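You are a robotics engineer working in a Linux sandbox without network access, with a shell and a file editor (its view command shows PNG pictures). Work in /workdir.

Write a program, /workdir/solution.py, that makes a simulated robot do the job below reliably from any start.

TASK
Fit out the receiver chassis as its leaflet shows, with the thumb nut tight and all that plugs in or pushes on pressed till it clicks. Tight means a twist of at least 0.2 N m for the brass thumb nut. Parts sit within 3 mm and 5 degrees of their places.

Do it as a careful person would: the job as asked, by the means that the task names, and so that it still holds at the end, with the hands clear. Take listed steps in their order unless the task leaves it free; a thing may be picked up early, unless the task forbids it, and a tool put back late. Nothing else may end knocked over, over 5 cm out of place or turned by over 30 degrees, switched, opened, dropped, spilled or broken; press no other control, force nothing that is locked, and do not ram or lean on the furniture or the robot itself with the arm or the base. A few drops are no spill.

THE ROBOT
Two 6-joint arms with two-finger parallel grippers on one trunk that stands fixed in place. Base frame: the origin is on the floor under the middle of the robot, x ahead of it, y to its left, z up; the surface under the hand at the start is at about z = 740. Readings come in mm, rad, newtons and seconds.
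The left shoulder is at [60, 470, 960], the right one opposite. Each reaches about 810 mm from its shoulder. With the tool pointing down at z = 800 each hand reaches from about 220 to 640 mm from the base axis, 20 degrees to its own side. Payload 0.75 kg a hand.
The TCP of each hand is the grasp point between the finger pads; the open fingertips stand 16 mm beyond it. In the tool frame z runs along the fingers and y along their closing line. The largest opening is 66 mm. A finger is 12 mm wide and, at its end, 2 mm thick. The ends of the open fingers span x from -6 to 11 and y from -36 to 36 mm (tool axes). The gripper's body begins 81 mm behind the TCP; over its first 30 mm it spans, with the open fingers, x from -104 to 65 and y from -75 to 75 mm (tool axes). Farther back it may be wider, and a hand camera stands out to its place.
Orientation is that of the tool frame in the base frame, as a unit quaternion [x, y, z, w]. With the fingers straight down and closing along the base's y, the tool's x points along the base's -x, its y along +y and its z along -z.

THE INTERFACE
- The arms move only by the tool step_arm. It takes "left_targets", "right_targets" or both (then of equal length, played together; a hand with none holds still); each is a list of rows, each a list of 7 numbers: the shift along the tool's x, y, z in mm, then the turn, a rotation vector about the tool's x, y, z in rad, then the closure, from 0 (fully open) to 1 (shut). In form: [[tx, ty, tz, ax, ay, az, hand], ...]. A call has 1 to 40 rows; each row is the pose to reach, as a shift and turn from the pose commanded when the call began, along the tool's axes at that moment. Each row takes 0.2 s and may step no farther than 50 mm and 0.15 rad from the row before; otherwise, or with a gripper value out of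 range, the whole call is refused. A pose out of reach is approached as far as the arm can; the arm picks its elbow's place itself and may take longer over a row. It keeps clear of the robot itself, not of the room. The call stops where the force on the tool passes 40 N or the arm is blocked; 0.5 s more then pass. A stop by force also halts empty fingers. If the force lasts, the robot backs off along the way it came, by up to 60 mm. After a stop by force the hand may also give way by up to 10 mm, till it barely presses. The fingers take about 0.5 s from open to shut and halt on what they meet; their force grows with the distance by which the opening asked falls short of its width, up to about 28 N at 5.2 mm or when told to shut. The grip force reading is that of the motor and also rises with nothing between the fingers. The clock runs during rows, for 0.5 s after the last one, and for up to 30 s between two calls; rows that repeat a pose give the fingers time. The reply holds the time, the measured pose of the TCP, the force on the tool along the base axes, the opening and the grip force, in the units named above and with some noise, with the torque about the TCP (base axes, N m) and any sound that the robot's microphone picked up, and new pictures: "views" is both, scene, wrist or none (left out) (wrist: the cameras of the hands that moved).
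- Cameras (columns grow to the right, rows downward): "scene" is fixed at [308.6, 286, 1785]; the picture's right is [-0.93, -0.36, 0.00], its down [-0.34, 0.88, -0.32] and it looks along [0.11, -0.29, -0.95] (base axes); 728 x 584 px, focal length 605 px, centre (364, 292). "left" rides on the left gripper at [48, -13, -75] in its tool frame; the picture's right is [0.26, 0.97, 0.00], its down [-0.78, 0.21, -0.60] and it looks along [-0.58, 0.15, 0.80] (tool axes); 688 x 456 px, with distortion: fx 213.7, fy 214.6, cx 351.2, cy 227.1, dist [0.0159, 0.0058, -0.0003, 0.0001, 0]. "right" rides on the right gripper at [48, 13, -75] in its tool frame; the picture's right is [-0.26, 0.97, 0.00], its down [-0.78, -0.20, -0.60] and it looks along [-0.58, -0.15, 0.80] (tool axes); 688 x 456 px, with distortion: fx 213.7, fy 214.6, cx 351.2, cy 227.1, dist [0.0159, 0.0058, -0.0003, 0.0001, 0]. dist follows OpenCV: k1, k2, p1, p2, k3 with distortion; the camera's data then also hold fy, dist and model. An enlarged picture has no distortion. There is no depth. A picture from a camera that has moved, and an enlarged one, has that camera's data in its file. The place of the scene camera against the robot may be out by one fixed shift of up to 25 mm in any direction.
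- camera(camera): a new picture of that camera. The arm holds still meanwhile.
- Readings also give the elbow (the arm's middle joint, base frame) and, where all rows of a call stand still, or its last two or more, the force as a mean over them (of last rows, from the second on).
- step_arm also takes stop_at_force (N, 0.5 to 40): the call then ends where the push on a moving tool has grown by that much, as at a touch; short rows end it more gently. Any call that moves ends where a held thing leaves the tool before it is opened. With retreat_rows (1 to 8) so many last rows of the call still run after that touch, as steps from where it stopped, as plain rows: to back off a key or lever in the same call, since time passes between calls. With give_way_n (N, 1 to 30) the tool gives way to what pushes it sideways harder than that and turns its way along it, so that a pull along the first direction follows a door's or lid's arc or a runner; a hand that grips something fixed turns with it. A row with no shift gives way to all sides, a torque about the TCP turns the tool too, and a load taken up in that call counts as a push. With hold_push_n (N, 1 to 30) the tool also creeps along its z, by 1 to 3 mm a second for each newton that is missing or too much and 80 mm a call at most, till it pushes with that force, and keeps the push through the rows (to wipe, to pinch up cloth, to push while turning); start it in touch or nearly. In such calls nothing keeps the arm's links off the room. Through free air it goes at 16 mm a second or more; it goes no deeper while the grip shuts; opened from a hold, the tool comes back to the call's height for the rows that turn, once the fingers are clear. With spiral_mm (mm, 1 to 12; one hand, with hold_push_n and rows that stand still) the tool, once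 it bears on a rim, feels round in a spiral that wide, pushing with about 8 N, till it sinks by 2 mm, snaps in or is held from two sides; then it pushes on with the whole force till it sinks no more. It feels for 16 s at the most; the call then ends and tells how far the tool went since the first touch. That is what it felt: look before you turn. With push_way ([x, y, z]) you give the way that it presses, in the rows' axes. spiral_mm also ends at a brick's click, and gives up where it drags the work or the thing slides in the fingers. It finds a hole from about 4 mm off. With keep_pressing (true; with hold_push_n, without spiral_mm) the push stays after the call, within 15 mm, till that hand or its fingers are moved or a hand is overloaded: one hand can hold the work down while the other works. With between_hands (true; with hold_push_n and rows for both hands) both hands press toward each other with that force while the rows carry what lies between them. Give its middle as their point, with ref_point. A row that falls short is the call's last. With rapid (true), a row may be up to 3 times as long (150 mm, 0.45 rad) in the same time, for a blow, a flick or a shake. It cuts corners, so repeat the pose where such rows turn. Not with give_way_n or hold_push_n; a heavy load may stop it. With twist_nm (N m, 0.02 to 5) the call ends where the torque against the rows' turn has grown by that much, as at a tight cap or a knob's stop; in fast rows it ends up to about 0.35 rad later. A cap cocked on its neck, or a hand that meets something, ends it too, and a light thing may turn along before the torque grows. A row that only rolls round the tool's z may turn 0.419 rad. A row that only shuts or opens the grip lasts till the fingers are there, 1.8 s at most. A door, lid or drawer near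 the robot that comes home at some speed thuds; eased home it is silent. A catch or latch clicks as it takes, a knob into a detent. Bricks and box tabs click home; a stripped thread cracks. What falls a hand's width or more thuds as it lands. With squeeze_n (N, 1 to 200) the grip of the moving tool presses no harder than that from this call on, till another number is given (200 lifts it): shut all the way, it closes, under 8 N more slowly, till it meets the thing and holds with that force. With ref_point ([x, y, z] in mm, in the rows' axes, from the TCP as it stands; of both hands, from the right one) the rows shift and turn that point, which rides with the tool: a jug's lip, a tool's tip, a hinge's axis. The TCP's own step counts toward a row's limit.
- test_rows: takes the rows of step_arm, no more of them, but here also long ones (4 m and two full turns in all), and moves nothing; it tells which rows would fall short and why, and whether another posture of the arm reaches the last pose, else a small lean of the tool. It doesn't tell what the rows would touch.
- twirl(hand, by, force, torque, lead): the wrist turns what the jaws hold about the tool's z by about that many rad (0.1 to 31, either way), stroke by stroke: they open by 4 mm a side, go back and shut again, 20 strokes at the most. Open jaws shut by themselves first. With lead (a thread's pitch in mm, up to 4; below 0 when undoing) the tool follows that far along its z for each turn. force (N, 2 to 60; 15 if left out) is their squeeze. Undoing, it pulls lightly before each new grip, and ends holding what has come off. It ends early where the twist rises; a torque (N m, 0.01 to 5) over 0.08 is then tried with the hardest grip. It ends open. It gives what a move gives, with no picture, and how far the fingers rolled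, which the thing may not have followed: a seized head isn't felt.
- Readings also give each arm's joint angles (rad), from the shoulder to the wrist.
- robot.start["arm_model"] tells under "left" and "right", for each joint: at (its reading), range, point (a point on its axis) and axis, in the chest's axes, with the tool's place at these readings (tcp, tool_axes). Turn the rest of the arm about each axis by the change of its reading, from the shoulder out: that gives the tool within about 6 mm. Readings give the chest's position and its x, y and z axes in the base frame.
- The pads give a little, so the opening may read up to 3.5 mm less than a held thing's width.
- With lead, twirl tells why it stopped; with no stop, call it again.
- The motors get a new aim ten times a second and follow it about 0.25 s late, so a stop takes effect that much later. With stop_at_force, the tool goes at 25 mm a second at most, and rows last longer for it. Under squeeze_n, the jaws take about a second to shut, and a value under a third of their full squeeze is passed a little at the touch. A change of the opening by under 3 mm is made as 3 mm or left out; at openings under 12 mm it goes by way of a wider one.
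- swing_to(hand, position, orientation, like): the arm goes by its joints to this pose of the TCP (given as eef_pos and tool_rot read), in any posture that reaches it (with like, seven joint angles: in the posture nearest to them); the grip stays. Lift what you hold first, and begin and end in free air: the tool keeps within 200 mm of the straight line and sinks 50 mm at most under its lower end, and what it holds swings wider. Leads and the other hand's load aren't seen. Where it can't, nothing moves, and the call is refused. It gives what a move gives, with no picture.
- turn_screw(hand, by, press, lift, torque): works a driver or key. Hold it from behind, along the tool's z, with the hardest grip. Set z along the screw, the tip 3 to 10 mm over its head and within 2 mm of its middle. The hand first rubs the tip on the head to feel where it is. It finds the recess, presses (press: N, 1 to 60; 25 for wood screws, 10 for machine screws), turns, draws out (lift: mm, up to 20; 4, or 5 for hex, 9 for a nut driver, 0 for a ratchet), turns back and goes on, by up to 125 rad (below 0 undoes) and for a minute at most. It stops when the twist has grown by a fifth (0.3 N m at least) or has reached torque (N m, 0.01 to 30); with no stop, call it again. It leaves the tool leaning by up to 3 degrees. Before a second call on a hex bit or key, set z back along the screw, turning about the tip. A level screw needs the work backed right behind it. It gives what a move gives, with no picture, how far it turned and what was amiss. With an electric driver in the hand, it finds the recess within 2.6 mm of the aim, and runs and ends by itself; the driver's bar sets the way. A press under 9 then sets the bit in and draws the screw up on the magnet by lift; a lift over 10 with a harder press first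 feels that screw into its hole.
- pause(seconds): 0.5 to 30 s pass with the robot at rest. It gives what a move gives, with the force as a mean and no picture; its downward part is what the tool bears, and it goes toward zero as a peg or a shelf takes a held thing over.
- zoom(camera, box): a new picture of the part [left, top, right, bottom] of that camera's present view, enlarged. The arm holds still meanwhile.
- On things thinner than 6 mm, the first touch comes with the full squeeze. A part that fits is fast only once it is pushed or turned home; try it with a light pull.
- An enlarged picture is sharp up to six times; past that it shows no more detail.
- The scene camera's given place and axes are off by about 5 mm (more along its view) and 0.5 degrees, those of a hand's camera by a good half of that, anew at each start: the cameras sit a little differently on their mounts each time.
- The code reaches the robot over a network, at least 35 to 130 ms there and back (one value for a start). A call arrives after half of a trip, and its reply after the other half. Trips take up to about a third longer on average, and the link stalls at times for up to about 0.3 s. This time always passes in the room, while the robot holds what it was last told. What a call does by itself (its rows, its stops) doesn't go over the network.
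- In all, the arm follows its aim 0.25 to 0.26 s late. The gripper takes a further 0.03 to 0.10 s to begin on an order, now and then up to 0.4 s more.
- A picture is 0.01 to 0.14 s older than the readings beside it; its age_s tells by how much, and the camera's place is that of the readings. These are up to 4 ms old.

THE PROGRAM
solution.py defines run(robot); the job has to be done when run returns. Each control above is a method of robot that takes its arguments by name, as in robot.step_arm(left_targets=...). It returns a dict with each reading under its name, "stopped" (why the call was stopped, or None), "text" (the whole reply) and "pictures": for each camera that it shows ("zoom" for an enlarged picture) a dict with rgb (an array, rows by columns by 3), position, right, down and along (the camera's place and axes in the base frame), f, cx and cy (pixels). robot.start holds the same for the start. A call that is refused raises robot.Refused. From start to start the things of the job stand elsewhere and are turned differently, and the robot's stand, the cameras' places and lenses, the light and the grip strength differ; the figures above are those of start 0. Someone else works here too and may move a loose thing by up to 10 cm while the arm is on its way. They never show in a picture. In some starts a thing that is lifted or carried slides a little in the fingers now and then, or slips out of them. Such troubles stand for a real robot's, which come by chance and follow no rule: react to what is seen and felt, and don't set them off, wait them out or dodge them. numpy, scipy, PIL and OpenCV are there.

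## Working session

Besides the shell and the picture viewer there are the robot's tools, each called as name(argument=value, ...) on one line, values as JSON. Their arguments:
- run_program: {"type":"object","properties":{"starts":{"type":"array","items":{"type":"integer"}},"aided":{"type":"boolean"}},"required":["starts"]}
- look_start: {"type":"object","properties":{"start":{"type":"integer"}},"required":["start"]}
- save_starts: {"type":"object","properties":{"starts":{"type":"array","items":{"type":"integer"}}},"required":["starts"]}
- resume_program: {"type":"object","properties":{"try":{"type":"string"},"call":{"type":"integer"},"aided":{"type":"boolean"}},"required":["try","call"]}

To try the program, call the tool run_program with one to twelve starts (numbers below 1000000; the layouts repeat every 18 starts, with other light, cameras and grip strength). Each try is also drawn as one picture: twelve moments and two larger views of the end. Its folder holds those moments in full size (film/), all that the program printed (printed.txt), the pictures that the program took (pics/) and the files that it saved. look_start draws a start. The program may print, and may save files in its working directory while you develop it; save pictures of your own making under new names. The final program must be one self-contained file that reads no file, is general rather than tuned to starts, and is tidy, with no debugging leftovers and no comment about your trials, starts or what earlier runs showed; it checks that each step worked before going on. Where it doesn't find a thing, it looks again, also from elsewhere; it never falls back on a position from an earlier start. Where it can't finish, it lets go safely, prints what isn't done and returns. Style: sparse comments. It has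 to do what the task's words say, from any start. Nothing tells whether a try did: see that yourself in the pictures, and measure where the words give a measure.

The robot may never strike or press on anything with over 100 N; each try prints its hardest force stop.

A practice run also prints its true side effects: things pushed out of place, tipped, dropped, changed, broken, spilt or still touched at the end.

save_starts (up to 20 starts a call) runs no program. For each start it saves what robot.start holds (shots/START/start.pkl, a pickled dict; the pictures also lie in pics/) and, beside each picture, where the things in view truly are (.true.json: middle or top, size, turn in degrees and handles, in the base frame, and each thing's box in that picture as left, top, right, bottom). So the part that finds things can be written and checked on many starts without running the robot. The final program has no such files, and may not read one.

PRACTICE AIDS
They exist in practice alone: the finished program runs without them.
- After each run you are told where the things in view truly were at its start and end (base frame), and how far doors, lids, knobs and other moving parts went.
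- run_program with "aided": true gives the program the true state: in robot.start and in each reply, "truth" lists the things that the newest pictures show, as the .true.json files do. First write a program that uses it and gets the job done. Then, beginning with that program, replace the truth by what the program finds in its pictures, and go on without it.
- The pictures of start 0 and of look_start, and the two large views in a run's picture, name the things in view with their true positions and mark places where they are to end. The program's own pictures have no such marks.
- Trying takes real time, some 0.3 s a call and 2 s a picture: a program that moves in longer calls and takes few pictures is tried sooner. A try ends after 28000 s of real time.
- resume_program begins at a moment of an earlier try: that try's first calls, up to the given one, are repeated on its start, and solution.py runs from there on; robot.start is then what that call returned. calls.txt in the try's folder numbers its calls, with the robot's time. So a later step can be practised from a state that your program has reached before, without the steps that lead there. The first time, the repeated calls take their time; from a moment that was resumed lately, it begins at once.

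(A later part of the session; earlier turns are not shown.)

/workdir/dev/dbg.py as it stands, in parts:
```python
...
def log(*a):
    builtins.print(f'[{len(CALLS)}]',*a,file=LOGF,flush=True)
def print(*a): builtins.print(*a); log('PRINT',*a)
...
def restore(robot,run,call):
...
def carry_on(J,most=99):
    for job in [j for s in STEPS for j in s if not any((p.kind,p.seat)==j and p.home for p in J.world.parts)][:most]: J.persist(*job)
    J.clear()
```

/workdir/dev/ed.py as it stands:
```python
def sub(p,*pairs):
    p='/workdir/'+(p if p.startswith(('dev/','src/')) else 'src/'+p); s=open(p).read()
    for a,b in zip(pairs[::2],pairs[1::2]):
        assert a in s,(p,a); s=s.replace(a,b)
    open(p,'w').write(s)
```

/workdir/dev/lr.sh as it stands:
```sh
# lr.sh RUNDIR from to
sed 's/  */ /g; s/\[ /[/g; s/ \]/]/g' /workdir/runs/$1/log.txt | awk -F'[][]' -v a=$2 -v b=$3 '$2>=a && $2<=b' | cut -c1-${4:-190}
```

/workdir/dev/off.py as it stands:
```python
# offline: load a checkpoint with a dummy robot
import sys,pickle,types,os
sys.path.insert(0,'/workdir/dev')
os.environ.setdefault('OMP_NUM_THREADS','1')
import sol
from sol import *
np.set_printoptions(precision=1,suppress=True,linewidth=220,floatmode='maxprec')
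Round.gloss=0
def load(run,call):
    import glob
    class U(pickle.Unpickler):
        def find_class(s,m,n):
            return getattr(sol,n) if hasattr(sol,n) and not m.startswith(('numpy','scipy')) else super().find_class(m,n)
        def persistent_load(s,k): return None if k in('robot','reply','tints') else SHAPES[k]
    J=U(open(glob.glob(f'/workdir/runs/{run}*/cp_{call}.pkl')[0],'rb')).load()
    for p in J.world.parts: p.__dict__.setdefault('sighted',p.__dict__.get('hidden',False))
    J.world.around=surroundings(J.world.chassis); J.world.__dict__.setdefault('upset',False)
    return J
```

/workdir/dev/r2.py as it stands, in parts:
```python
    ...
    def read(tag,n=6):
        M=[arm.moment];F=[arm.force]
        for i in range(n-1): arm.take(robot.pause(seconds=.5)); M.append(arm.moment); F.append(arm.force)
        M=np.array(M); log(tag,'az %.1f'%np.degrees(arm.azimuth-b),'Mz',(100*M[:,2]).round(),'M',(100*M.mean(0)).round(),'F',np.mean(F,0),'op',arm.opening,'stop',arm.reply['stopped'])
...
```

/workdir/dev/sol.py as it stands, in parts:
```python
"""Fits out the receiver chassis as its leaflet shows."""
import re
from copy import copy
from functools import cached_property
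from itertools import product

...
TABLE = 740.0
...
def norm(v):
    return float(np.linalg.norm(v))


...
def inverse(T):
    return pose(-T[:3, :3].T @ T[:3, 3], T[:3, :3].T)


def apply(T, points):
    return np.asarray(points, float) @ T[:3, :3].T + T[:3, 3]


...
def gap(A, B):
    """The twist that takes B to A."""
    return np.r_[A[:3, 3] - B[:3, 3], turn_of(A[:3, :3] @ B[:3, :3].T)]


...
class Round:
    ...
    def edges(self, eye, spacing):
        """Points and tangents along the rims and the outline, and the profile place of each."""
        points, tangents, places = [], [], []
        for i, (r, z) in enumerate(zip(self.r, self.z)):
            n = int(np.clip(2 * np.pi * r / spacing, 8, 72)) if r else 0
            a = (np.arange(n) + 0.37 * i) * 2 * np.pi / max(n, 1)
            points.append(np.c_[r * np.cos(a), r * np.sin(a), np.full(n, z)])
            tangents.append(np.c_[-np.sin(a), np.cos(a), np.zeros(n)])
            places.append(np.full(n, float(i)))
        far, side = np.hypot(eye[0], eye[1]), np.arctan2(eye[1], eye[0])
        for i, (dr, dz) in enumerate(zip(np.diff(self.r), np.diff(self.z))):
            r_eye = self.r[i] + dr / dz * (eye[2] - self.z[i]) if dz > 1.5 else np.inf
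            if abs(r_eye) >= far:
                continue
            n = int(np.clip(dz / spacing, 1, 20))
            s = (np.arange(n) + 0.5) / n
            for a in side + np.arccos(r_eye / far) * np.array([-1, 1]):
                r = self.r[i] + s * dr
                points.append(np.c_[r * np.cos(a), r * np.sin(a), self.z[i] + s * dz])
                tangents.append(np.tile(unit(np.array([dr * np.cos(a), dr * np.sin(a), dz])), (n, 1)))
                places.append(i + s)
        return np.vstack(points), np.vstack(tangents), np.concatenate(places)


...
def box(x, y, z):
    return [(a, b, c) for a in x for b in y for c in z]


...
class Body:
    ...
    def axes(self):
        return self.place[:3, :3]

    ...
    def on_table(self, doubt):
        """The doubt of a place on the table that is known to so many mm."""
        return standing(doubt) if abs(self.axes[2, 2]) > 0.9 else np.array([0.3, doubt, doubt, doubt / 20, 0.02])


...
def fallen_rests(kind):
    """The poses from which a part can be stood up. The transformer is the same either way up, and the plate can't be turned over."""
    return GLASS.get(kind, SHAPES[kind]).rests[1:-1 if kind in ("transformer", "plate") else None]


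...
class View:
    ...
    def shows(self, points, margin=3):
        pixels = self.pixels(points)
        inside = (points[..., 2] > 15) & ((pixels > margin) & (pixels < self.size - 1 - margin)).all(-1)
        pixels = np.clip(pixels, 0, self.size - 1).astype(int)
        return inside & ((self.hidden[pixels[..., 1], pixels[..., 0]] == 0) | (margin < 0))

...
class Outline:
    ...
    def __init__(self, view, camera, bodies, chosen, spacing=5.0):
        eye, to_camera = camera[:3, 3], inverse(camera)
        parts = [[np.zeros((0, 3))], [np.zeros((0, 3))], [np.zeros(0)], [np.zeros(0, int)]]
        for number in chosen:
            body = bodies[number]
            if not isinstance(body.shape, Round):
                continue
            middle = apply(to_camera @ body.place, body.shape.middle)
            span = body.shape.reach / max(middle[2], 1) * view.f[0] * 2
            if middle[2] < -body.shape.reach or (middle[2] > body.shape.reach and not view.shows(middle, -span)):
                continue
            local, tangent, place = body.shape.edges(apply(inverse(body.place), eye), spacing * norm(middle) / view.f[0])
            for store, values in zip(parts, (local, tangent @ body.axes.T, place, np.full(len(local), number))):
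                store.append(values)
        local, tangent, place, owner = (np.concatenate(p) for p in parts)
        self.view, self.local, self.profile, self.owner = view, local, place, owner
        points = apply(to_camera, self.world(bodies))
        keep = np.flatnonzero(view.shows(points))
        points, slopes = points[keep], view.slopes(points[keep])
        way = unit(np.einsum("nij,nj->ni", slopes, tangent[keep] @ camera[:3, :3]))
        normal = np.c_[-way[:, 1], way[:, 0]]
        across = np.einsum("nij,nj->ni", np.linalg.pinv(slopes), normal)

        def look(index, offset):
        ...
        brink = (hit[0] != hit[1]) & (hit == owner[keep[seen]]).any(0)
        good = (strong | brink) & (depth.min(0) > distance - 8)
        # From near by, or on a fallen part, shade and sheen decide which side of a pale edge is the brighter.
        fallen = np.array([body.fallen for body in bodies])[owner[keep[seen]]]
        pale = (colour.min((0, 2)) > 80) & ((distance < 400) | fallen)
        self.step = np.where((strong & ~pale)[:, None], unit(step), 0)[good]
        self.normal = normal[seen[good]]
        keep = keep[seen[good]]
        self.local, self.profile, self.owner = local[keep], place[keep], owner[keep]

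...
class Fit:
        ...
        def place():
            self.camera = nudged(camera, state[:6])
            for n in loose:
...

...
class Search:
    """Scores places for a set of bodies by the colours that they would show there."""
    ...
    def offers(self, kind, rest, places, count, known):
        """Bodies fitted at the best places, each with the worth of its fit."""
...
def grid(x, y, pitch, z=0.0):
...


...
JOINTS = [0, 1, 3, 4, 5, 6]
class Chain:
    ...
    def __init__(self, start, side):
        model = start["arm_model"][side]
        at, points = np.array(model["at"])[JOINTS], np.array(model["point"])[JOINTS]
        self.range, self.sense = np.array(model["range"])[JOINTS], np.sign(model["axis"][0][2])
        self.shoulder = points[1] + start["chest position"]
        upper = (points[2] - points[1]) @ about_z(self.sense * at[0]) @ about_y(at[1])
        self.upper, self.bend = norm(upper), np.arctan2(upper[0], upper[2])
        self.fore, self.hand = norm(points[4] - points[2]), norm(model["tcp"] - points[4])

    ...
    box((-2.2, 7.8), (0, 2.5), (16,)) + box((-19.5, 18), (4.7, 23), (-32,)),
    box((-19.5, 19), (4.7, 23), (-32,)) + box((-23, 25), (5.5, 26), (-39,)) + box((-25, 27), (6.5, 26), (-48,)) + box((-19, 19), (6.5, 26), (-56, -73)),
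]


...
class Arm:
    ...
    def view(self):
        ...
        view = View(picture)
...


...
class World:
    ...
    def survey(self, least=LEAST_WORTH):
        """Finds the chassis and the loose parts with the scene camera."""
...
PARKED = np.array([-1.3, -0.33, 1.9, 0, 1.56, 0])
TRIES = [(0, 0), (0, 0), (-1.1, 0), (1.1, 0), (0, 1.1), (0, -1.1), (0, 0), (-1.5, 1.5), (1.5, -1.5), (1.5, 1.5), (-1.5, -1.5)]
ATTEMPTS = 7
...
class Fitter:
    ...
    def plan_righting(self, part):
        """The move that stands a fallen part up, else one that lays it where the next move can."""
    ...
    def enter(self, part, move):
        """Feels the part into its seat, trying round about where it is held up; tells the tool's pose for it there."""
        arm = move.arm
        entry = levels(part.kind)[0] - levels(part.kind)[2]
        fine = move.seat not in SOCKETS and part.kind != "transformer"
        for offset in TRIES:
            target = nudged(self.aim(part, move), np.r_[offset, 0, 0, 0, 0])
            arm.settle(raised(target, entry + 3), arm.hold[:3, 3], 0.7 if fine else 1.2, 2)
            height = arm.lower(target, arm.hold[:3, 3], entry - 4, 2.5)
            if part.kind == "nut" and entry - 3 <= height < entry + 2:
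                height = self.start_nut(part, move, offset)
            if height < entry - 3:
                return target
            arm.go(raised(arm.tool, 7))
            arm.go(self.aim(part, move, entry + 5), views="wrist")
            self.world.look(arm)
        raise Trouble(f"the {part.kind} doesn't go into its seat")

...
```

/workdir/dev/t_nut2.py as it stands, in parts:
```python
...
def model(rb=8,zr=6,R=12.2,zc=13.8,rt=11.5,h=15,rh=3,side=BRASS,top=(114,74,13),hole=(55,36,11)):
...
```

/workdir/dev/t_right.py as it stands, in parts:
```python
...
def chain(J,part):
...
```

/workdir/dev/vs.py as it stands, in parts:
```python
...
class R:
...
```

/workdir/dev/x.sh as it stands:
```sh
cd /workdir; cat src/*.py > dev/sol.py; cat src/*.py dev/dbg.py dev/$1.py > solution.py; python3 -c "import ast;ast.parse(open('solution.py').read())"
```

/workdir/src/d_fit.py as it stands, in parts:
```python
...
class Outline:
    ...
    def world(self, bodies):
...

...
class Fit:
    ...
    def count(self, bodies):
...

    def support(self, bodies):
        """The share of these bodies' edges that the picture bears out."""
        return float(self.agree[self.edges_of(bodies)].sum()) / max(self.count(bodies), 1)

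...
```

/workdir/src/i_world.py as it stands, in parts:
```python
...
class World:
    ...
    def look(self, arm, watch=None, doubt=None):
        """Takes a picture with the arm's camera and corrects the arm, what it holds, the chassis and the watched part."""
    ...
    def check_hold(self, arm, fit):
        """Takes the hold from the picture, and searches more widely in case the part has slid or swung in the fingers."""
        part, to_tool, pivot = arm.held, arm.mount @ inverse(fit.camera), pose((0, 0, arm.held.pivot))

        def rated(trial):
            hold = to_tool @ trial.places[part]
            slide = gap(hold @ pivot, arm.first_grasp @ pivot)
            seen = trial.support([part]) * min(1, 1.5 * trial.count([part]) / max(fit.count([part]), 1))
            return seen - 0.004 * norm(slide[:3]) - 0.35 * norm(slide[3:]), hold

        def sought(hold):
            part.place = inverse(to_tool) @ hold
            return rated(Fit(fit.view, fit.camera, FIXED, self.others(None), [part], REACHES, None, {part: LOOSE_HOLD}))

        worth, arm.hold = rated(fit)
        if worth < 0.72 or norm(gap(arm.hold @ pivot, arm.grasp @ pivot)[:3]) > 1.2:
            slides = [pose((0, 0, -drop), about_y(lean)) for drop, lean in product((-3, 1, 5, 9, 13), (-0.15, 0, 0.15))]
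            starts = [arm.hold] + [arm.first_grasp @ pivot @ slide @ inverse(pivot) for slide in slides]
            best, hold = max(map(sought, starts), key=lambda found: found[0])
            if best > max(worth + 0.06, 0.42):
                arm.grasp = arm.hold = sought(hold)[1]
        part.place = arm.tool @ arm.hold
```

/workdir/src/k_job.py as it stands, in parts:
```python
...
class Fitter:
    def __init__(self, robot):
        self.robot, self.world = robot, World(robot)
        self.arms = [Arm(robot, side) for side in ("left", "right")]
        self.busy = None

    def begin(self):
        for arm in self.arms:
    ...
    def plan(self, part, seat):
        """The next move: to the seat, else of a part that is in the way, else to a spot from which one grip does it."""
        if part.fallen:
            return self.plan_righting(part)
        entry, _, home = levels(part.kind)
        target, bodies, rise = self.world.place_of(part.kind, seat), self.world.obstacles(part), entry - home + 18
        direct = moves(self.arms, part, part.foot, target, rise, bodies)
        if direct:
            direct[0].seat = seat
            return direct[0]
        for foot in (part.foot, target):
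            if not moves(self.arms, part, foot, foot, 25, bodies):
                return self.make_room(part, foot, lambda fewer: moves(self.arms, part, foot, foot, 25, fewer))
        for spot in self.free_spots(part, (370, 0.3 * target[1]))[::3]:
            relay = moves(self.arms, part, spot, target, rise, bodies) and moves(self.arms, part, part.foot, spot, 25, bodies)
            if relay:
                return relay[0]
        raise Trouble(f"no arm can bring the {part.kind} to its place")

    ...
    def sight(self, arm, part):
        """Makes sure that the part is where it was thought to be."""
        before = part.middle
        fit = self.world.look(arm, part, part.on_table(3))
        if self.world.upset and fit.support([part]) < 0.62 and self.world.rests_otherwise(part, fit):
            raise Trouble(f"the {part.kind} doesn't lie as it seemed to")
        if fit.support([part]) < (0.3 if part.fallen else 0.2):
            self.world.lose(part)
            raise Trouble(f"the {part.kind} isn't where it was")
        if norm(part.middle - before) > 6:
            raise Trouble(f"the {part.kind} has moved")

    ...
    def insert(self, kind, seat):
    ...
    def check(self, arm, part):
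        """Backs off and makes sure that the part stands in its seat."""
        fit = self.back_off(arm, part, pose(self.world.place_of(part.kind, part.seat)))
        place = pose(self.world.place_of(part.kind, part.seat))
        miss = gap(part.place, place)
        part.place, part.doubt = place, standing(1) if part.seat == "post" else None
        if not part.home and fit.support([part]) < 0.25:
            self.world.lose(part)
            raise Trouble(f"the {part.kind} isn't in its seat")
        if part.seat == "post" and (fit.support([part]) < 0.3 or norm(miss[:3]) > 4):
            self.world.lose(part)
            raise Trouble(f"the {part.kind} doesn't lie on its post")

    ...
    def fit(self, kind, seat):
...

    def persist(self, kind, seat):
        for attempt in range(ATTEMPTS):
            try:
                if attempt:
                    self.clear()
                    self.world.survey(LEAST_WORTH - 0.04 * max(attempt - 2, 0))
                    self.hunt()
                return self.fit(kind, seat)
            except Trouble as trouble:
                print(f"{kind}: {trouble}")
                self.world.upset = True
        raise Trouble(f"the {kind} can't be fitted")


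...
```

View /workdir/pics/m.png

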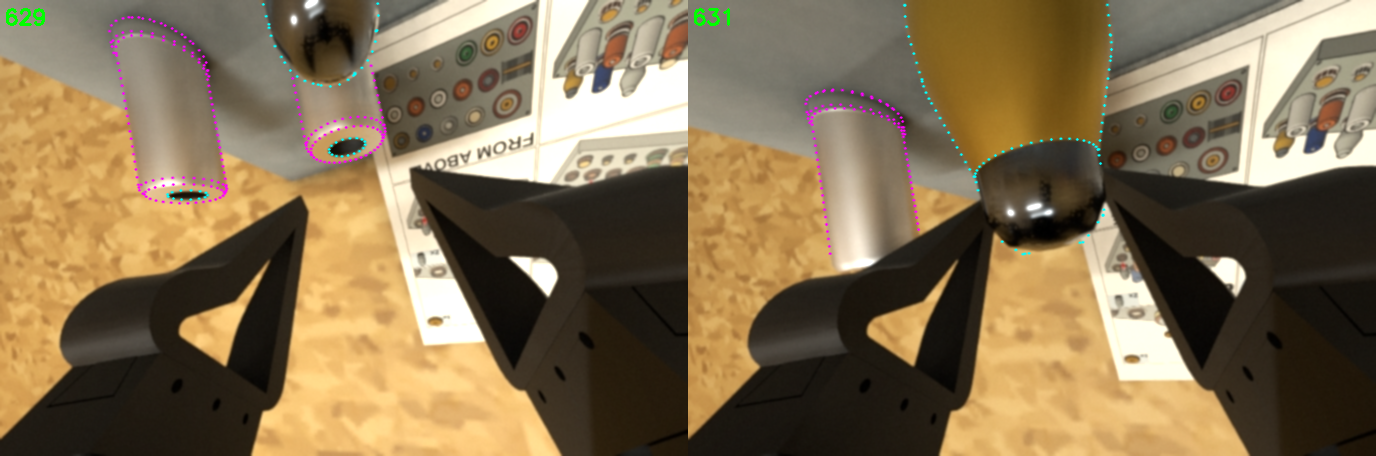

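```bash
cd /workdir; python3 - <<'E'
import sys; sys.path.insert(0,'dev')
from ed import sub
sub('k_job.py','''        fit = self.world.look(arm, part, part.on_table(3))
        if self.world.upset''','''        fit = self.world.look(arm, part, part.on_table(3))
        if fit.hides(part):
            return
        if self.world.upset''','''        """Makes sure that the part is where it was thought to be."""''','''        """Makes sure that the part is where it was thought to be, unless another stands before it."""''',
"if not part.home and fit.support([part]) < 0.25:","if not part.home and not fit.hides(part) and fit.support([part]) < 0.25:",
"        self.busy = None\n\n    def begin","        self.busy, self.troubles = None, []\n\n    def begin",
'''            direct[0].seat = seat
            return direct[0]
''','''            repeats = len(self.troubles) - len(set(self.troubles))       # the same trouble again calls for another grip
            move = direct[min(2 * repeats, len(direct) - 1)]
            move.seat = seat
            return move
''','''    def persist(self, kind, seat):
''','''    def persist(self, kind, seat):
        self.troubles = []
''','''                self.world.upset = True
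''','''                self.troubles.append(str(trouble))
                self.world.upset = True
''')
sub('d_fit.py','''    def support(self, bodies):''','''    def hides(self, body):
        return self.count([body]) < 15

    def support(self, bodies):''')
sub('i_world.py',"        if worth < 0.72 or norm(gap(arm.hold @ pivot, arm.grasp @ pivot)[:3]) > 1.2:","        if not fit.hides(part) and (worth < 0.72 or norm(gap(arm.hold @ pivot, arm.grasp @ pivot)[:3]) > 1.2):")
E
sh dev/sm.sh 037 200 | grep -vE "TORQUE|TIGHT|SURVEY.*missing \[\] weak \[\]|snaps 17 done 20|END|TOPPRESS" | cut -c1-200 | head -70
python3 - <<'E'
import glob,re,collections
# low edge counts of watched/held parts
for f in sorted(glob.glob('/workdir/runs/03[1237]_*/log.txt')):
    for l in open(f):
        for m in re.finditer(r'\| ([a-z ]+) ([01]\.\d\d)/(\d+)',l):
            if int(m.group(3))<25 and '037_start60' not in f: print(f.split('/')[3],l.split()[0],m.groups())
E
```

```text
#### /workdir/runs/037_start51
[605] look l ov 0.72 ch 0.67/158 d 0.4 1 CHASSIS [0.1 0. 11.9] | held 0.77/158 [0.2 0.1 0.1] [-22. 4.]
[790] look r ov 0.63 ch 0.63/248 d 0.1 2 CHASSIS [-0.2 0.4 -2.4] | held 0.76/38 [-0.1 0.1 -0.2] [9. 6.]
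#### /workdir/runs/037_start52
#### /workdir/runs/037_start53
#### /workdir/runs/037_start54
#### /workdir/runs/037_start55
#### /workdir/runs/037_start56
#### /workdir/runs/037_start57
[12] SURVEY [552. 28.5] -0.009 missing ['plate'] weak []
[28] HUNT 4 missing [] [('plate', np.float64(0.83), [384.0, 311.0])]
[370] PRINT green coil: the green coil isn't where it was
#### /workdir/runs/037_start58
[59] * stopped in row 6 (left hand): the held thing left the tool; the commanded pose is now the measured one
[59] PRINT plate: the arm was stopped in row 6 (left hand): the held thing left the tool; the commanded pose is now the measured one
#### /workdir/runs/037_start59
[402] PRINT red coil: the red coil isn't where it was
[462] * stopped in row 5 (left hand): the held thing left the tool; the commanded pose is now the measured one
[462] PRINT capacitor: the arm was stopped in row 5 (left hand): the held thing left the tool; the commanded pose is now the measured one
#### /workdir/runs/037_start60
[300] PRINT black knob: the black knob isn't where it was
[631] PRINT screen: the screen isn't where it was
[644] SURVEY [545.3 35.5] 0.008 missing ['screen'] weak []
[657] HUNT 13 missing [] [('screen', np.float64(0.85), [713.0, -182.0])]
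[660] PRINT screen: the screen isn't where it was
[673] SURVEY [545.3 35.5] 0.008 missing ['screen'] weak []
[686] HUNT 13 missing [] [('screen', np.float64(0.83), [713.0, -183.0])]
[688] PRINT screen: the screen isn't where it was
[701] SURVEY [545.3 35.5] 0.008 missing ['screen'] weak []
[714] HUNT 13 missing [] [('screen', np.float64(0.87), [713.0, -183.0])]
[717] PRINT screen: the screen isn't where it was
[730] SURVEY [545.3 35.5] 0.008 missing [] weak [('screen', 0.53, [826.0, 246.0, 760.0], [-0.9, -0.4, -0.0])]
[730] PRINT screen: no hand gets at the screen or its place
[740] SURVEY [545.3 35.5] 0.008 missing ['screen'] weak []
[753] HUNT 13 missing [] [('screen', np.float64(0.85), [713.0, -183.0])]
[756] PRINT screen: the screen isn't where it was
[769] SURVEY [545.3 35.5] 0.008 missing ['screen'] weak []
[782] HUNT 13 missing [] [('screen', np.float64(0.84), [713.0, -182.0])]
[785] PRINT screen: the screen isn't where it was
[785] PRINT Stopped: the screen can't be fitted. Not done: screen (EF1), screen (EF2), tall tube (EL3), yellow tube (AZ1), red tube (ECH3)
snaps 12 done 15
#### /workdir/runs/037_start61
#### /workdir/runs/037_start62
[12] SURVEY [553.5 -75.] 0.009 missing [] weak [('transformer', 0.66, [334.0, 48.0, 754.0], [-0.0, 0.0, 1.0])]
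[79] * stopped in row 5 (left hand): the held thing left the tool; the commanded pose is now the measured one
[79] PRINT nut: the arm was stopped in row 5 (left hand): the held thing left the tool; the commanded pose is now the measured one
[224] look l ov 0.71 ch 0.72/369 d 0.7 2 CHASSIS [0.4 -1.2 41.1] | nut 0.63/61 d [-4.2 1.2 0.]
[255] * stopped in row 18 (left hand): the torque grew by the amount asked; the commanded pose is now the measured one
[357] look r ov 0.72 ch 0.70/308 d 2.0 6 CHASSIS [-5.2 4.5 -4.8] | black knob 0.92/60 d [-0.4 -0.1 -0.]
032_start28 [70] ('nut', '0.48', '19')
033_start40 [92] ('nut', '0.00', '0')
```

```bash
cd /workdir; for a in 037_start60:628 033_start35:800 033_start40:405; do r=${a%:*}; c=${a#*:}; ls runs/$r/cp_$c.pkl; sed -n "${c}p" runs/$r/calls.txt; done; head -3 runs/037_start60/calls.txt
cat > dev/r.py <<'E'
def main(robot):
    best=None
    for run,call in RESUMES:
        t=float([l for l in open(f'/workdir/runs/{run}/calls.txt') if l.split()[0]==str(call)][0].split()[1])
        if best is None or abs(t-robot.start['t'])<best[0]: best=(abs(t-robot.start['t']),run,call)
    J=restore(robot,*best[1:]); J.troubles=[]
    try: carry_on(J)
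    except Trouble as e: print('STOP',e)
RESUMES=[('037_start60',628),('033_start35',800),('033_start40',405)]
E
sh dev/x.sh r
```

```text
runs/037_start60/cp_628.pkl
628 1341.0 s step_arm
runs/033_start35/cp_800.pkl
800 1545.5 s step_arm
runs/033_start40/cp_405.pkl
405 827.5 s step_arm
1 5.5 s step_arm
2 11.2 s step_arm
3 11.2 s camera
```

resume_program(try="037_start60", call=628)

```text
start 60: the program ran to its end; ended at 1645 s after 168 calls; force stops 0; side effects: none; picture: runs/038_start60/film.png
truly, at the start (base frame, mm): ring transformer middle [359.0, 171.0, 754.0], turned -63.0 degrees; clamping plate middle [367.0, 261.0, 746.0], turned -82.0 degrees; brass thumb nut middle [455.0, 251.0, 747.0], turned -71.0 degrees; small black knob middle [342.0, -76.0, 749.0], turned -71.0 degrees; small black knob middle [410.0, -125.0, 749.0], turned -106.0 degrees; brown tuning knob middle [337.0, -212.0, 749.0], turned -106.0 degrees; cream voltage plug middle [513.0, 310.0, 758.0], turned -94.0 degrees; red coil middle [507.0, -194.0, 769.0], turned -46.0 degrees; yellow coil middle [572.0, -274.0, 769.0], turned -25.0 degrees; green coil middle [521.0, -283.0, 769.0], turned -2.0 degrees; copper coil can middle [572.0, -191.0, 775.0], turned 70.0 degrees; copper coil can middle [576.0, 311.0, 775.0], turned 92.0 degrees; big blue capacitor middle [573.0, 245.0, 778.0], turned 134.0 degrees; short clear tube middle [631.0, 262.0, 778.0], turned -169.0 degrees; short clear tube middle [636.0, -261.0, 778.0], turned -156.0 degrees; silver screening can middle [710.0, -192.0, 781.0], turned -90.0 degrees
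truly, at the end (base frame, mm): ring transformer middle [602.0, 136.0, 801.0], turned -88.0 degrees; clamping plate middle [601.0, 136.0, 821.0], turned -110.0 degrees; brass thumb nut middle [602.0, 137.0, 835.0], turned -90.0 degrees; small black knob middle [477.0, -50.0, 799.0], turned -5.0 degrees; small black knob middle [477.0, 2.0, 799.0], turned -60.0 degrees; brown tuning knob middle [477.0, -104.0, 799.0], turned -138.0 degrees; cream voltage plug middle [606.0, 71.0, 806.0], turned -50.0 degrees; red coil middle [477.0, 156.0, 817.0], turned 1.0 degrees; yellow coil middle [478.0, 108.0, 817.0], turned 58.0 degrees; green coil middle [478.0, 60.0, 817.0], turned -4.0 degrees; copper coil can middle [543.0, -56.0, 823.0], turned 81.0 degrees; copper coil can middle [542.0, 48.0, 823.0], turned 68.0 degrees; big blue capacitor middle [607.0, -45.0, 826.0], turned 114.0 degrees; short clear tube middle [543.0, -4.0, 826.0], turned 166.0 degrees; short clear tube middle [543.0, -108.0, 826.0], turned -137.0 degrees; silver screening can middle [543.0, -4.0, 828.0], turned -5.0 degrees
```

resume_program(try="033_start35", call=800)

```text
start 35: the program ran to its end; ended at 2419 s after 175 calls; force stops 0; side effects: none; picture: runs/039_start35/film.png
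truly, at the start (base frame, mm): ring transformer middle [323.0, 139.0, 754.0], turned -73.0 degrees; clamping plate middle [405.0, 333.0, 746.0], turned -106.0 degrees; brass thumb nut middle [512.0, 258.0, 747.0], turned -83.0 degrees; small black knob middle [318.0, -110.0, 749.0], turned -75.0 degrees; small black knob middle [457.0, -287.0, 749.0], turned -103.0 degrees; brown tuning knob middle [520.0, -190.0, 749.0], turned -98.0 degrees; cream voltage plug middle [484.0, 323.0, 758.0], turned -54.0 degrees; red coil middle [399.0, -112.0, 769.0], turned -39.0 degrees; yellow coil middle [582.0, -262.0, 769.0], turned -24.0 degrees; green coil middle [507.0, -300.0, 769.0], turned 15.0 degrees; copper coil can middle [581.0, -177.0, 775.0], turned 60.0 degrees; copper coil can middle [453.0, 232.0, 775.0], turned 56.0 degrees; big blue capacitor middle [572.0, 246.0, 778.0], turned 136.0 degrees; short clear tube middle [663.0, 253.0, 778.0], turned -170.0 degrees; short clear tube middle [638.0, -262.0, 778.0], turned -160.0 degrees; silver screening can middle [708.0, -158.0, 781.0], turned -97.0 degrees
truly, at the end (base frame, mm): ring transformer middle [601.0, 136.0, 801.0], turned -4.0 degrees; clamping plate middle [600.0, 136.0, 821.0], turned -143.0 degrees; brass thumb nut middle [601.0, 136.0, 835.0], turned -18.0 degrees; small black knob middle [476.0, 1.0, 799.0], turned -57.0 degrees; small black knob middle [476.0, -51.0, 799.0], turned -45.0 degrees; brown tuning knob middle [477.0, -105.0, 799.0], turned -88.0 degrees; cream voltage plug middle [605.0, 70.0, 806.0], turned -81.0 degrees; red coil middle [477.0, 155.0, 817.0], turned -36.0 degrees; yellow coil middle [477.0, 107.0, 817.0], turned 45.0 degrees; green coil middle [477.0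, 59.0, 817.0], turned 82.0 degrees; copper coil can middle [543.0, -56.0, 823.0], turned 72.0 degrees; copper coil can middle [542.0, 48.0, 823.0], turned 86.0 degrees; big blue capacitor middle [606.0, -46.0, 826.0], turned 117.0 degrees; short clear tube middle [542.0, -4.0, 826.0], turned 151.0 degrees; short clear tube middle [543.0, -108.0, 826.0], turned -145.0 degrees; silver screening can middle [542.0, -4.0, 828.0], turned -50.0 degrees
red tube: the arm was stopped in row 5 (left hand): the held thing left the tool; the commanded pose is now the measured one
red tube: the red tube is nowhere to be seen
red tube: the red tube is nowhere to be seen
red tube: the red tube is nowhere to be seen
red tube: the red tube is nowhere to be seen
red tube: the red tube is nowhere to be seen
red tube: the red tube is nowhere to be seen
STOP the red tube can't be fitted
```

resume_program(try="033_start40", call=405)

```text
start 40: the program ran to its end; ended at 1686 s after 442 calls; force stops 0; side effects: none; picture: runs/040_start40/film.png
truly, at the start (base frame, mm): ring transformer middle [414.0, 247.0, 754.0], turned -88.0 degrees; clamping plate middle [434.0, 356.0, 746.0], turned -67.0 degrees; brass thumb nut middle [400.0, 173.0, 747.0], turned -125.0 degrees; small black knob middle [397.0, -80.0, 749.0], turned -63.0 degrees; small black knob middle [424.0, -175.0, 749.0], turned -59.0 degrees; brown tuning knob middle [334.0, -184.0, 749.0], turned -62.0 degrees; cream voltage plug middle [503.0, 349.0, 758.0], turned -71.0 degrees; red coil middle [512.0, -187.0, 769.0], turned -47.0 degrees; yellow coil middle [572.0, -256.0, 769.0], turned -24.0 degrees; green coil middle [510.0, -260.0, 769.0], turned 31.0 degrees; copper coil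 can middle [578.0, -192.0, 775.0], turned 58.0 degrees; copper coil can middle [566.0, 350.0, 775.0], turned 103.0 degrees; big blue capacitor middle [588.0, 233.0, 778.0], turned 138.0 degrees; short clear tube middle [641.0, 229.0, 778.0], turned 179.0 degrees; short clear tube middle [657.0, -225.0, 778.0], turned 178.0 degrees; silver screening can middle [710.0, -192.0, 781.0], turned -90.0 degrees
truly, at the end (base frame, mm): ring transformer middle [601.0, 135.0, 801.0], turned -36.0 degrees; clamping plate middle [601.0, 136.0, 821.0], turned -121.0 degrees; brass thumb nut middle [602.0, 135.0, 835.0], turned -128.0 degrees; small black knob middle [476.0, 1.0, 799.0], turned -51.0 degrees; small black knob middle [476.0, -51.0, 799.0], turned -10.0 degrees; brown tuning knob middle [476.0, -105.0, 799.0], turned -46.0 degrees; cream voltage plug middle [606.0, 69.0, 806.0], turned -109.0 degrees; red coil middle [478.0, 155.0, 817.0], turned -1.0 degrees; yellow coil middle [478.0, 107.0, 817.0], turned -2.0 degrees; green coil middle [478.0, 59.0, 817.0], turned 85.0 degrees; copper coil can middle [542.0, -57.0, 823.0], turned 69.0 degrees; copper coil can middle [542.0, 47.0, 823.0], turned 42.0 degrees; big blue capacitor middle [606.0, -47.0, 826.0], turned 150.0 degrees; short clear tube middle [542.0, -5.0, 826.0], turned 157.0 degrees; short clear tube middle [542.0, -109.0, 826.0], turned -165.0 degrees; silver screening can middle [542.0, -5.0, 828.0], turned -36.0 degrees
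```

```bash
cd /workdir; sh dev/lr.sh 039_start35 800 845 220 | head -30; grep -c DONE runs/038_start60/log.txt runs/040_start40/log.txt; python3 dev/vs.py 039_35:$(grep SURVEY runs/039_start35/log.txt | head -1 | tr -d '[' | cut -d']' -f1)
```

```text
[800] ===== red tube ECH3 left t40 +0 -20 c2 [760.4 282.8 740.] [554.1 98.5 788.] 
[804] look l ov 0.65 ch 0.00/0 d 0.5 2 | red tube 0.65/102 d [0.1 -0.1 -0.]
[805] settle 1 [-1.3 0. -3.9]
[806] look l ov 0.65 ch 0.00/0 d 0.3 1 | red tube 0.65/132 d [0.1 0.2 -0.]
[809] settle 3 [0.8 -0.8 -0.9]
[810] jaws F [2.1 -0.3 3.1] op 23.4 tcp [758.6 282.6 822.7]
[811] look l ov 0.00 ch 0.00/0 d 0.1 0 | held 0.70/117 [0.3 0.1 0.3] [16. -3.]
[812] * stopped in row 5 (left hand): the held thing left the tool; the commanded pose is now the measured one
[812] PRINT red tube: the arm was stopped in row 5 (left hand): the held thing left the tool; the commanded pose is now the measured one
[825] SURVEY [555. 24.6] 0.016 missing ['red tube'] weak []
[826] look l ov 0.75 ch 0.75/614 d 0.6 3
[827] look l ov 0.69 ch 0.69/429 d 0.2 1
[828] look l ov 0.75 ch 0.75/285 d 0.3 2
[829] look l ov 0.74 ch 0.74/81 d 0.2 1
[830] look l ov 0.71 ch 0.71/255 d 0.6 2
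[831] look l ov 0.00 ch 0.00/0 d 0.5 2
[835] look r ov 0.73 ch 0.73/611 d 0.6 1
[836] look r ov 0.68 ch 0.68/393 d 0.3 1
[837] look r ov 0.78 ch 0.78/234 d 0.4 1
[838] look r ov 0.79 ch 0.79/57 d 0.1 1
[839] look r ov 0.63 ch 0.63/201 d 0.5 3
[840] look r ov 0.00 ch 0.00/0 d 0.3 2
[840] HUNT 15 missing ['red tube'] []
[840] PRINT red tube: the red tube is nowhere to be seen
runs/038_start60/log.txt:5
runs/040_start40/log.txt:15
```

View /workdir/runs/039_start35/film.png

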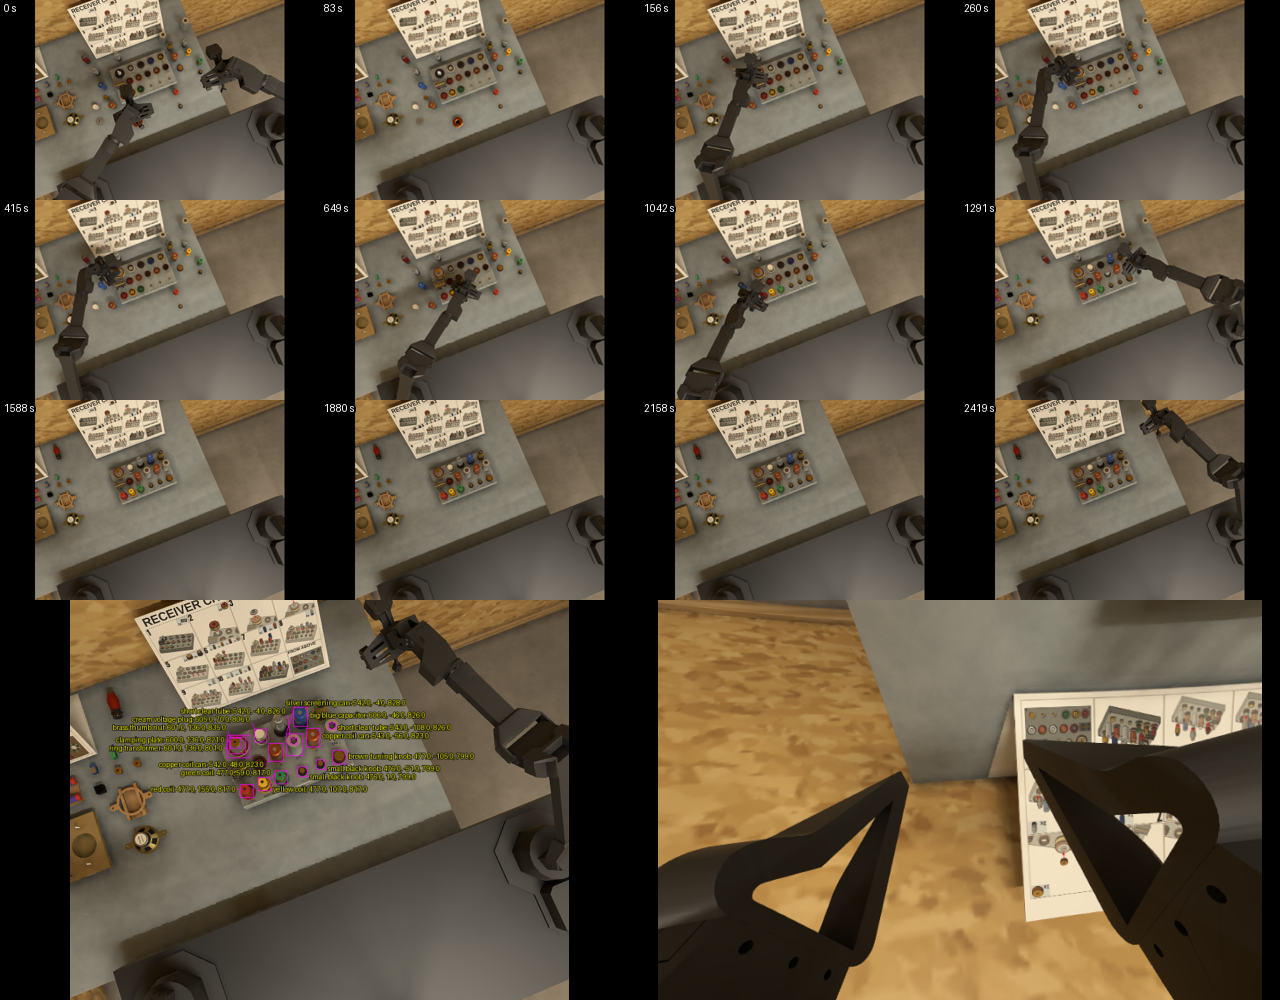

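```bash
cd /workdir/dev; cat > t_q.py <<'E'
from vs import *
from off import load
np.set_printoptions(precision=2,suppress=True,linewidth=200)
J=load('033_start35',800); w=J.world; kind='red tube'
v=view('039_start35',825);  S=Search(v,w.scene_camera)
P=grid((650,950),(300,560),3,TABLE)
for rest in fallen_rests(kind):
    for o in S.offers(kind,rest,P,2,w.aboard): print('%.2f'%o.worth,np.array(o.why),o.middle,o.axes[:,2],apply(inverse(w.chassis),o.middle))
o=S.offers(kind,fallen_rests(kind)[0],P,1,w.aboard)[0]
w.parts=[p for p in w.parts if p.seat]+[o]
try:
    m=J.plan_righting(o); print(m.arm.side,m.cost,m.foot,m.lie[:,2])
except Trouble as e: print(e)
print(J.arms[0].chain.shoulder,J.arms[0].chain.upper,J.arms[0].chain.fore,J.arms[0].chain.hand)
E
cat ../src/*.py > sol.py; python3 t_q.py; cat q3.py; python3 q3.py 033; python3 q3.py 037;python3 q3.py 032
```

```text
1.00 [0.83 0.37] [872.98 427.3  755.77] [ 1.   -0.02  0.03] [324.45 397.36 -30.23]
0.53 [0.46 0.22] [879.5  427.61 756.06] [-1.    0.04  0.03] [330.97 397.56 -29.94]
no hand gets at the red tube or its place
[ 60. 470. 960.] 305.83567483209015 299.98246615427377 199.75497490675923
import sys,glob; sys.path.insert(0,'/workdir/dev')
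from off import *
for run in sorted(glob.glob('/workdir/runs/'+sys.argv[1]+'*')):
    C,L=pickle.load(open(run+'/log.pkl','rb'))
    for n,(name,kw,r) in enumerate(C):
        if r.get('stopped') and 'left the tool' in r['stopped']:
            side='left' if 'left_targets' in kw else 'right'; rows=np.array(kw[side+'_targets']); p=C[n-1][2]; 
            j=max(i for i in range(n) if C[i][0]=='step_arm' and C[i][2][side+'_opening']>C[i+1][2].get(side+'_opening',99)+5) 
            print(run[-7:],n+1,'since grip',n-j-1,r['stopped'][:22],'rows',len(rows),'len',np.linalg.norm(rows[:,:3],axis=1)[[0,-1]],'from',np.array(p[side+'_eef_pos']),'to',np.array(r[side+'_eef_pos']),'op',p[side+'_opening'],r[side+'_opening'],'dt %.1f'%(r['t']-p['t']))
start35 813 since grip 0 stopped in row 4 (left rows 22 len [ 21.1 281. ] from [749.3 287.7 856.4] to [751.1 284.6 933.9] op 21.0 0.0 dt 2.4
start38 774 since grip 0 stopped in row 5 (righ rows 5 len [23.6 42.4] from [ 691.2 -142.   836.6] to [ 689.  -141.3  855.5] op 21.3 0.0 dt 1.6
start39 753 since grip 0 stopped in row 5 (righ rows 5 len [27.5 46. ] from [ 646.9 -199.4  829. ] to [ 646.  -199.8  849.3] op 21.5 0.0 dt 1.5
start40 415 since grip 0 stopped in row 9 (left rows 15 len [ 10.7 176.1] from [ 340.8 -172.6  778.2] to [ 418.1 -134.9  838.8] op 30.6 0.0 dt 2.9
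start44 69 since grip 0 stopped in row 5 (left rows 5 len [20.  38.3] from [514.9 120.5 761.2] to [513.3 120.2 784.9] op 23.7 0.0 dt 2.3
start45 467 since grip 0 stopped in row 5 (left rows 40 len [ 19.2 298. ] from [576.5 236.7 833.7] to [578.5 236.4 921. ] op 30.7 0.0 dt 2.9
start48 612 since grip 0 stopped in row 5 (righ rows 5 len [11.7 30.4] from [ 630.9 -309.4  817.4] to [ 630.1 -308.8  841.7] op 21.0 0.0 dt 1.5
start49 71 since grip 0 stopped in row 8 (left rows 35 len [ 20.  309.8] from [384.5 325.3 788.7] to [389.4 324.6 880.3] op 16.7 0.0 dt 2.7
start58 59 since grip 0 stopped in row 6 (left rows 33 len [ 19.5 305.7] from [430.6 370.4 785.5] to [430.5 365.2 874.7] op 16.8 0.0 dt 2.1
start59 462 since grip 0 stopped in row 5 (left rows 5 len [13.1 31.8] from [440.7 237.2 799.6] to [441.8 236.3 827. ] op 30.4 0.0 dt 2.2
start62 79 since grip 0 stopped in row 5 (left rows 5 len [16.9 35.5] from [514.7 119.7 761.4] to [514.4 118.8 785.3] op 23.7 0.0 dt 2.2Traceback (most recent call last):
  File "/workdir/dev/q3.py", line 4, in <module>
    C,L=pickle.load(open(run+'/log.pkl','rb'))
                    ~~~~^^^^^^^^^^^^^^^^^^^^^
FileNotFoundError: [Errno 2] No such file or directory: '/workdir/runs/032_start27/log.pkl'
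```

```bash
cd /workdir; python3 - <<'E'
import sys; sys.path.insert(0,'dev')
from ed import sub
sub('k_job.py',"            except Trouble as trouble:\n","            except (Trouble, self.robot.Refused) as trouble:\n")
E
cat > dev/final.sh <<'E'
cd /workdir; cat src/*.py | grep -v '# DEV' > solution.py; python3 -c "import ast;ast.parse(open('solution.py').read())"; wc -l solution.py
E
sh dev/final.sh; python3 -m pyflakes solution.py 2>&1 | head; python3 -m pycodestyle --max-line-length=150 solution.py 2>&1 | head; awk 'length>140{print FILENAME":"NR": "length}' solution.py | head -40; python3 - <<'E'
import ast,re,collections
s=open('/workdir/solution.py').read(); t=ast.parse(s)
names=[n.name for n in ast.walk(t) if isinstance(n,(ast.FunctionDef,ast.ClassDef))]
for n in t.body:
    if isinstance(n,ast.Assign):
        names+=[x.id for x in ast.walk(n.targets[0]) if isinstance(x,ast.Name)]
    if isinstance(n,(ast.Import,ast.ImportFrom)): names+=[a.asname or a.name for a in n.names]
attrs={x.attr for n in ast.walk(t) if isinstance(n,ast.Assign) for tt in n.targets for x in ast.walk(tt) if isinstance(x,ast.Attribute)}
for n in set(names):
    if len(re.findall(r'\b'+n+r'\b',s))<2: print('unused',n)
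loads={x.attr for x in ast.walk(t) if isinstance(x,ast.Attribute) and isinstance(x.ctx,ast.Load)}
print('attrs never read',attrs-loads)
print([l for l in s.split('\n') if '#' in l and '-----' not in l])
print(re.findall(r'\n{4,}',s), re.findall(r'[^\n]\n\n(?:def|class) \w+',s))
E
```

```text
1996 solution.py
python3.13: No module named pyflakes
python3.13: No module named pycodestyle
solution.py:844: 152
solution.py:1559: 145
attrs never read {'range', 'profile'}
['# Width where a part is gripped, and heights above its foot that suit the fingertips, the best first.', '# Width and height of the places where a part is wider than near by, so that it can be gripped there from any side.', "# Height of a part's foot above the deck where it first meets its seat, where it rests, and where it is home.", '        # From near by, or on a fallen part, shade and sheen decide which side of a pale edge is the brighter.', '# One finger in tool axes; y counts from its inner face at the tip.', "SAG = np.array([0, -2.5, -2.8, -8, -6, 0]) * 1e-3       # rad of extra aim per N m of the arm's weight", 'GIVE = np.array([13.3, 4, 4, 19, 11, 40]) * 1e-3        # rad by which a joint yields per N m of load', 'STICTION = np.array([5.5, 13, 8.5, 2, 2, 3]) * 1e-3       # rad by which a moving joint trails its aim', "PAD = np.array([2.0, 0, 6])      # the point between the pads that a part's axis goes through", 'NIB = np.array([2.0, 0, 12.5])   # the same for a shallow grip', 'TIP = np.array([7.8, 0, 16])     # the lowest corner of fingers that lean the usual way', 'SPARE = 13.0                     # how much wider than a part the fingers open', '# Spots round the chassis over which the hand cameras search.', 'BITING, TIGHT, FIRM = 0.14, 0.2, 0.28        # N m on the nut: come down on the plate, tight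 enough, and aimed at', '            repeats = len(self.troubles) - len(set(self.troubles))       # the same trouble again calls for another grip', '                dragged = (part.foot - origin) * [1, 1, 0]       # the strokes lean against any creep of the chassis']
[] ['s\n\nclass View']
```

```bash
cd /workdir; cp -r src dev/src_040; python3 - <<'E'
import sys; sys.path.insert(0,'dev')
from ed import sub
sub('f_chain.py','''        self.range, self.sense = np.array(model["range"])[JOINTS], np.sign(model["axis"][0][2])
''','''        self.sense = np.sign(model["axis"][0][2])
''')
sub('b_shapes.py','"""Points and tangents along the rims and the outline, and the profile place of each."""','"""Points and tangents along the rims and the outline."""',
"points, tangents, places = [], [], []","points, tangents = [], []","            places.append(np.full(n, float(i)))\n","","                places.append(i + s)\n","",
"return np.vstack(points), np.vstack(tangents), np.concatenate(places)","return np.vstack(points), np.vstack(tangents)")
sub('d_fit.py',"parts = [[np.zeros((0, 3))], [np.zeros((0, 3))], [np.zeros(0)], [np.zeros(0, int)]]","parts = [[np.zeros((0, 3))], [np.zeros((0, 3))], [np.zeros(0, int)]]",
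"local, tangent, place = body.shape.edges","local, tangent = body.shape.edges","(local, tangent @ body.axes.T, place, np.full","(local, tangent @ body.axes.T, np.full",
"local, tangent, place, owner = (np","local, tangent, owner = (np","self.view, self.local, self.profile, self.owner = view, local, place, owner","self.view, self.local, self.owner = view, local, owner",
"self.local, self.profile, self.owner = local[keep], place[keep], owner[keep]","self.local, self.owner = local[keep], owner[keep]")
sub('g_hand.py','''    box((-19.5, 19), (4.7, 23), (-32,)) + box((-23, 25), (5.5, 26), (-39,)) + box((-25, 27), (6.5, 26), (-48,)) + box((-19, 19), (6.5, 26), (-56, -73)),
''','''    box((-19.5, 19), (4.7, 23), (-32,)) + box((-23, 25), (5.5, 26), (-39,)) + box((-25, 27), (6.5, 26), (-48,))
    + box((-19, 19), (6.5, 26), (-56, -73)),
''')
sub('k_job.py','''TRIES = [(0, 0), (0, 0), (-1.1, 0),''','''OFFSETS = [(0, 0), (0, 0), (-1.1, 0),''',"for offset in TRIES:","for offset in OFFSETS:")
sub('h_arm.py',"STICTION = np.array([5.5, 13, 8.5, 2, 2, 3]) * 1e-3       #","STICTION = np.array([5.5, 13, 8.5, 2, 2, 3]) * 1e-3     #")
sub('j_plan.py',"fingers open\n\n\n# Spots","fingers open\n\n# Spots")
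sub('a_head.py','"""Fits out the receiver chassis as its leaflet shows."""','''"""Fits out the receiver chassis as its leaflet shows.

The scene camera finds the chassis and the parts. Fitting their shapes to the hand cameras' pictures corrects the soft arms'
readings on the way. Each part is felt into its seat and pressed till it clicks; the nut is turned down till its torque tells.
"""''')
E
sh dev/final.sh; sed -n 1550,1560p solution.py | awk 'length>140'; awk 'length>140{print NR": "$0}' solution.py; cat src/*.py > dev/sol.py; cd dev; python3 - <<'E'
import pickle,time,sys
sys.path.insert(0,'/workdir'); import solution as S
from vs import *
v=view('037_start60',12)
E
cd ..; python3 - <<'E'
import sys,glob,pickle; sys.path.insert(0,'dev')
from vs import *
import sol
w=sol.World(R('/workdir/runs/037_start60',0)); w.survey(); print(len(w.parts),w.missing)
E
cp solution.py dev/final_041.py
```

```text
1998 solution.py
1561:         for x, y, z, swerve, tilt in ((-100, 90, 180, 0, 0.2), (-50, 30, 160, 0.45, 0.6), (-80, 150, 150, -0.45, 0.35), (-10, 80, 150, 0, 0.75)):
20 []
```

```bash
cd /workdir; python3 - <<'E'
import sys; sys.path.insert(0,'dev')
from ed import sub
sub('k_job.py','''        for x, y, z, swerve, tilt in ((-100, 90, 180, 0, 0.2), (-50, 30, 160, 0.45, 0.6), (-80, 150, 150, -0.45, 0.35), (-10, 80, 150, 0, 0.75)):
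''','''        postures = (-100, 90, 180, 0, 0.2), (-50, 30, 160, 0.45, 0.6), (-80, 150, 150, -0.45, 0.35), (-10, 80, 150, 0, 0.75)
        for x, y, z, swerve, tilt in postures:
''')
E
sh dev/final.sh; cp solution.py dev/final_041.py
grep -nE "open\(|pickle|DEV|log\(" solution.py | head
```

```text
1999 solution.py
596:    log = np.log(np.asarray(rgb, np.float32) + 14)
615:    log = cv2.GaussianBlur(np.log(rgb + 14).astype(np.float32), (0, 0), 0.8)
876:    inner, outer = (np.log(view.sample(pixels + k * normals[::2]).mean(-1) + 15) for k in (-2.5, 2.5))
```

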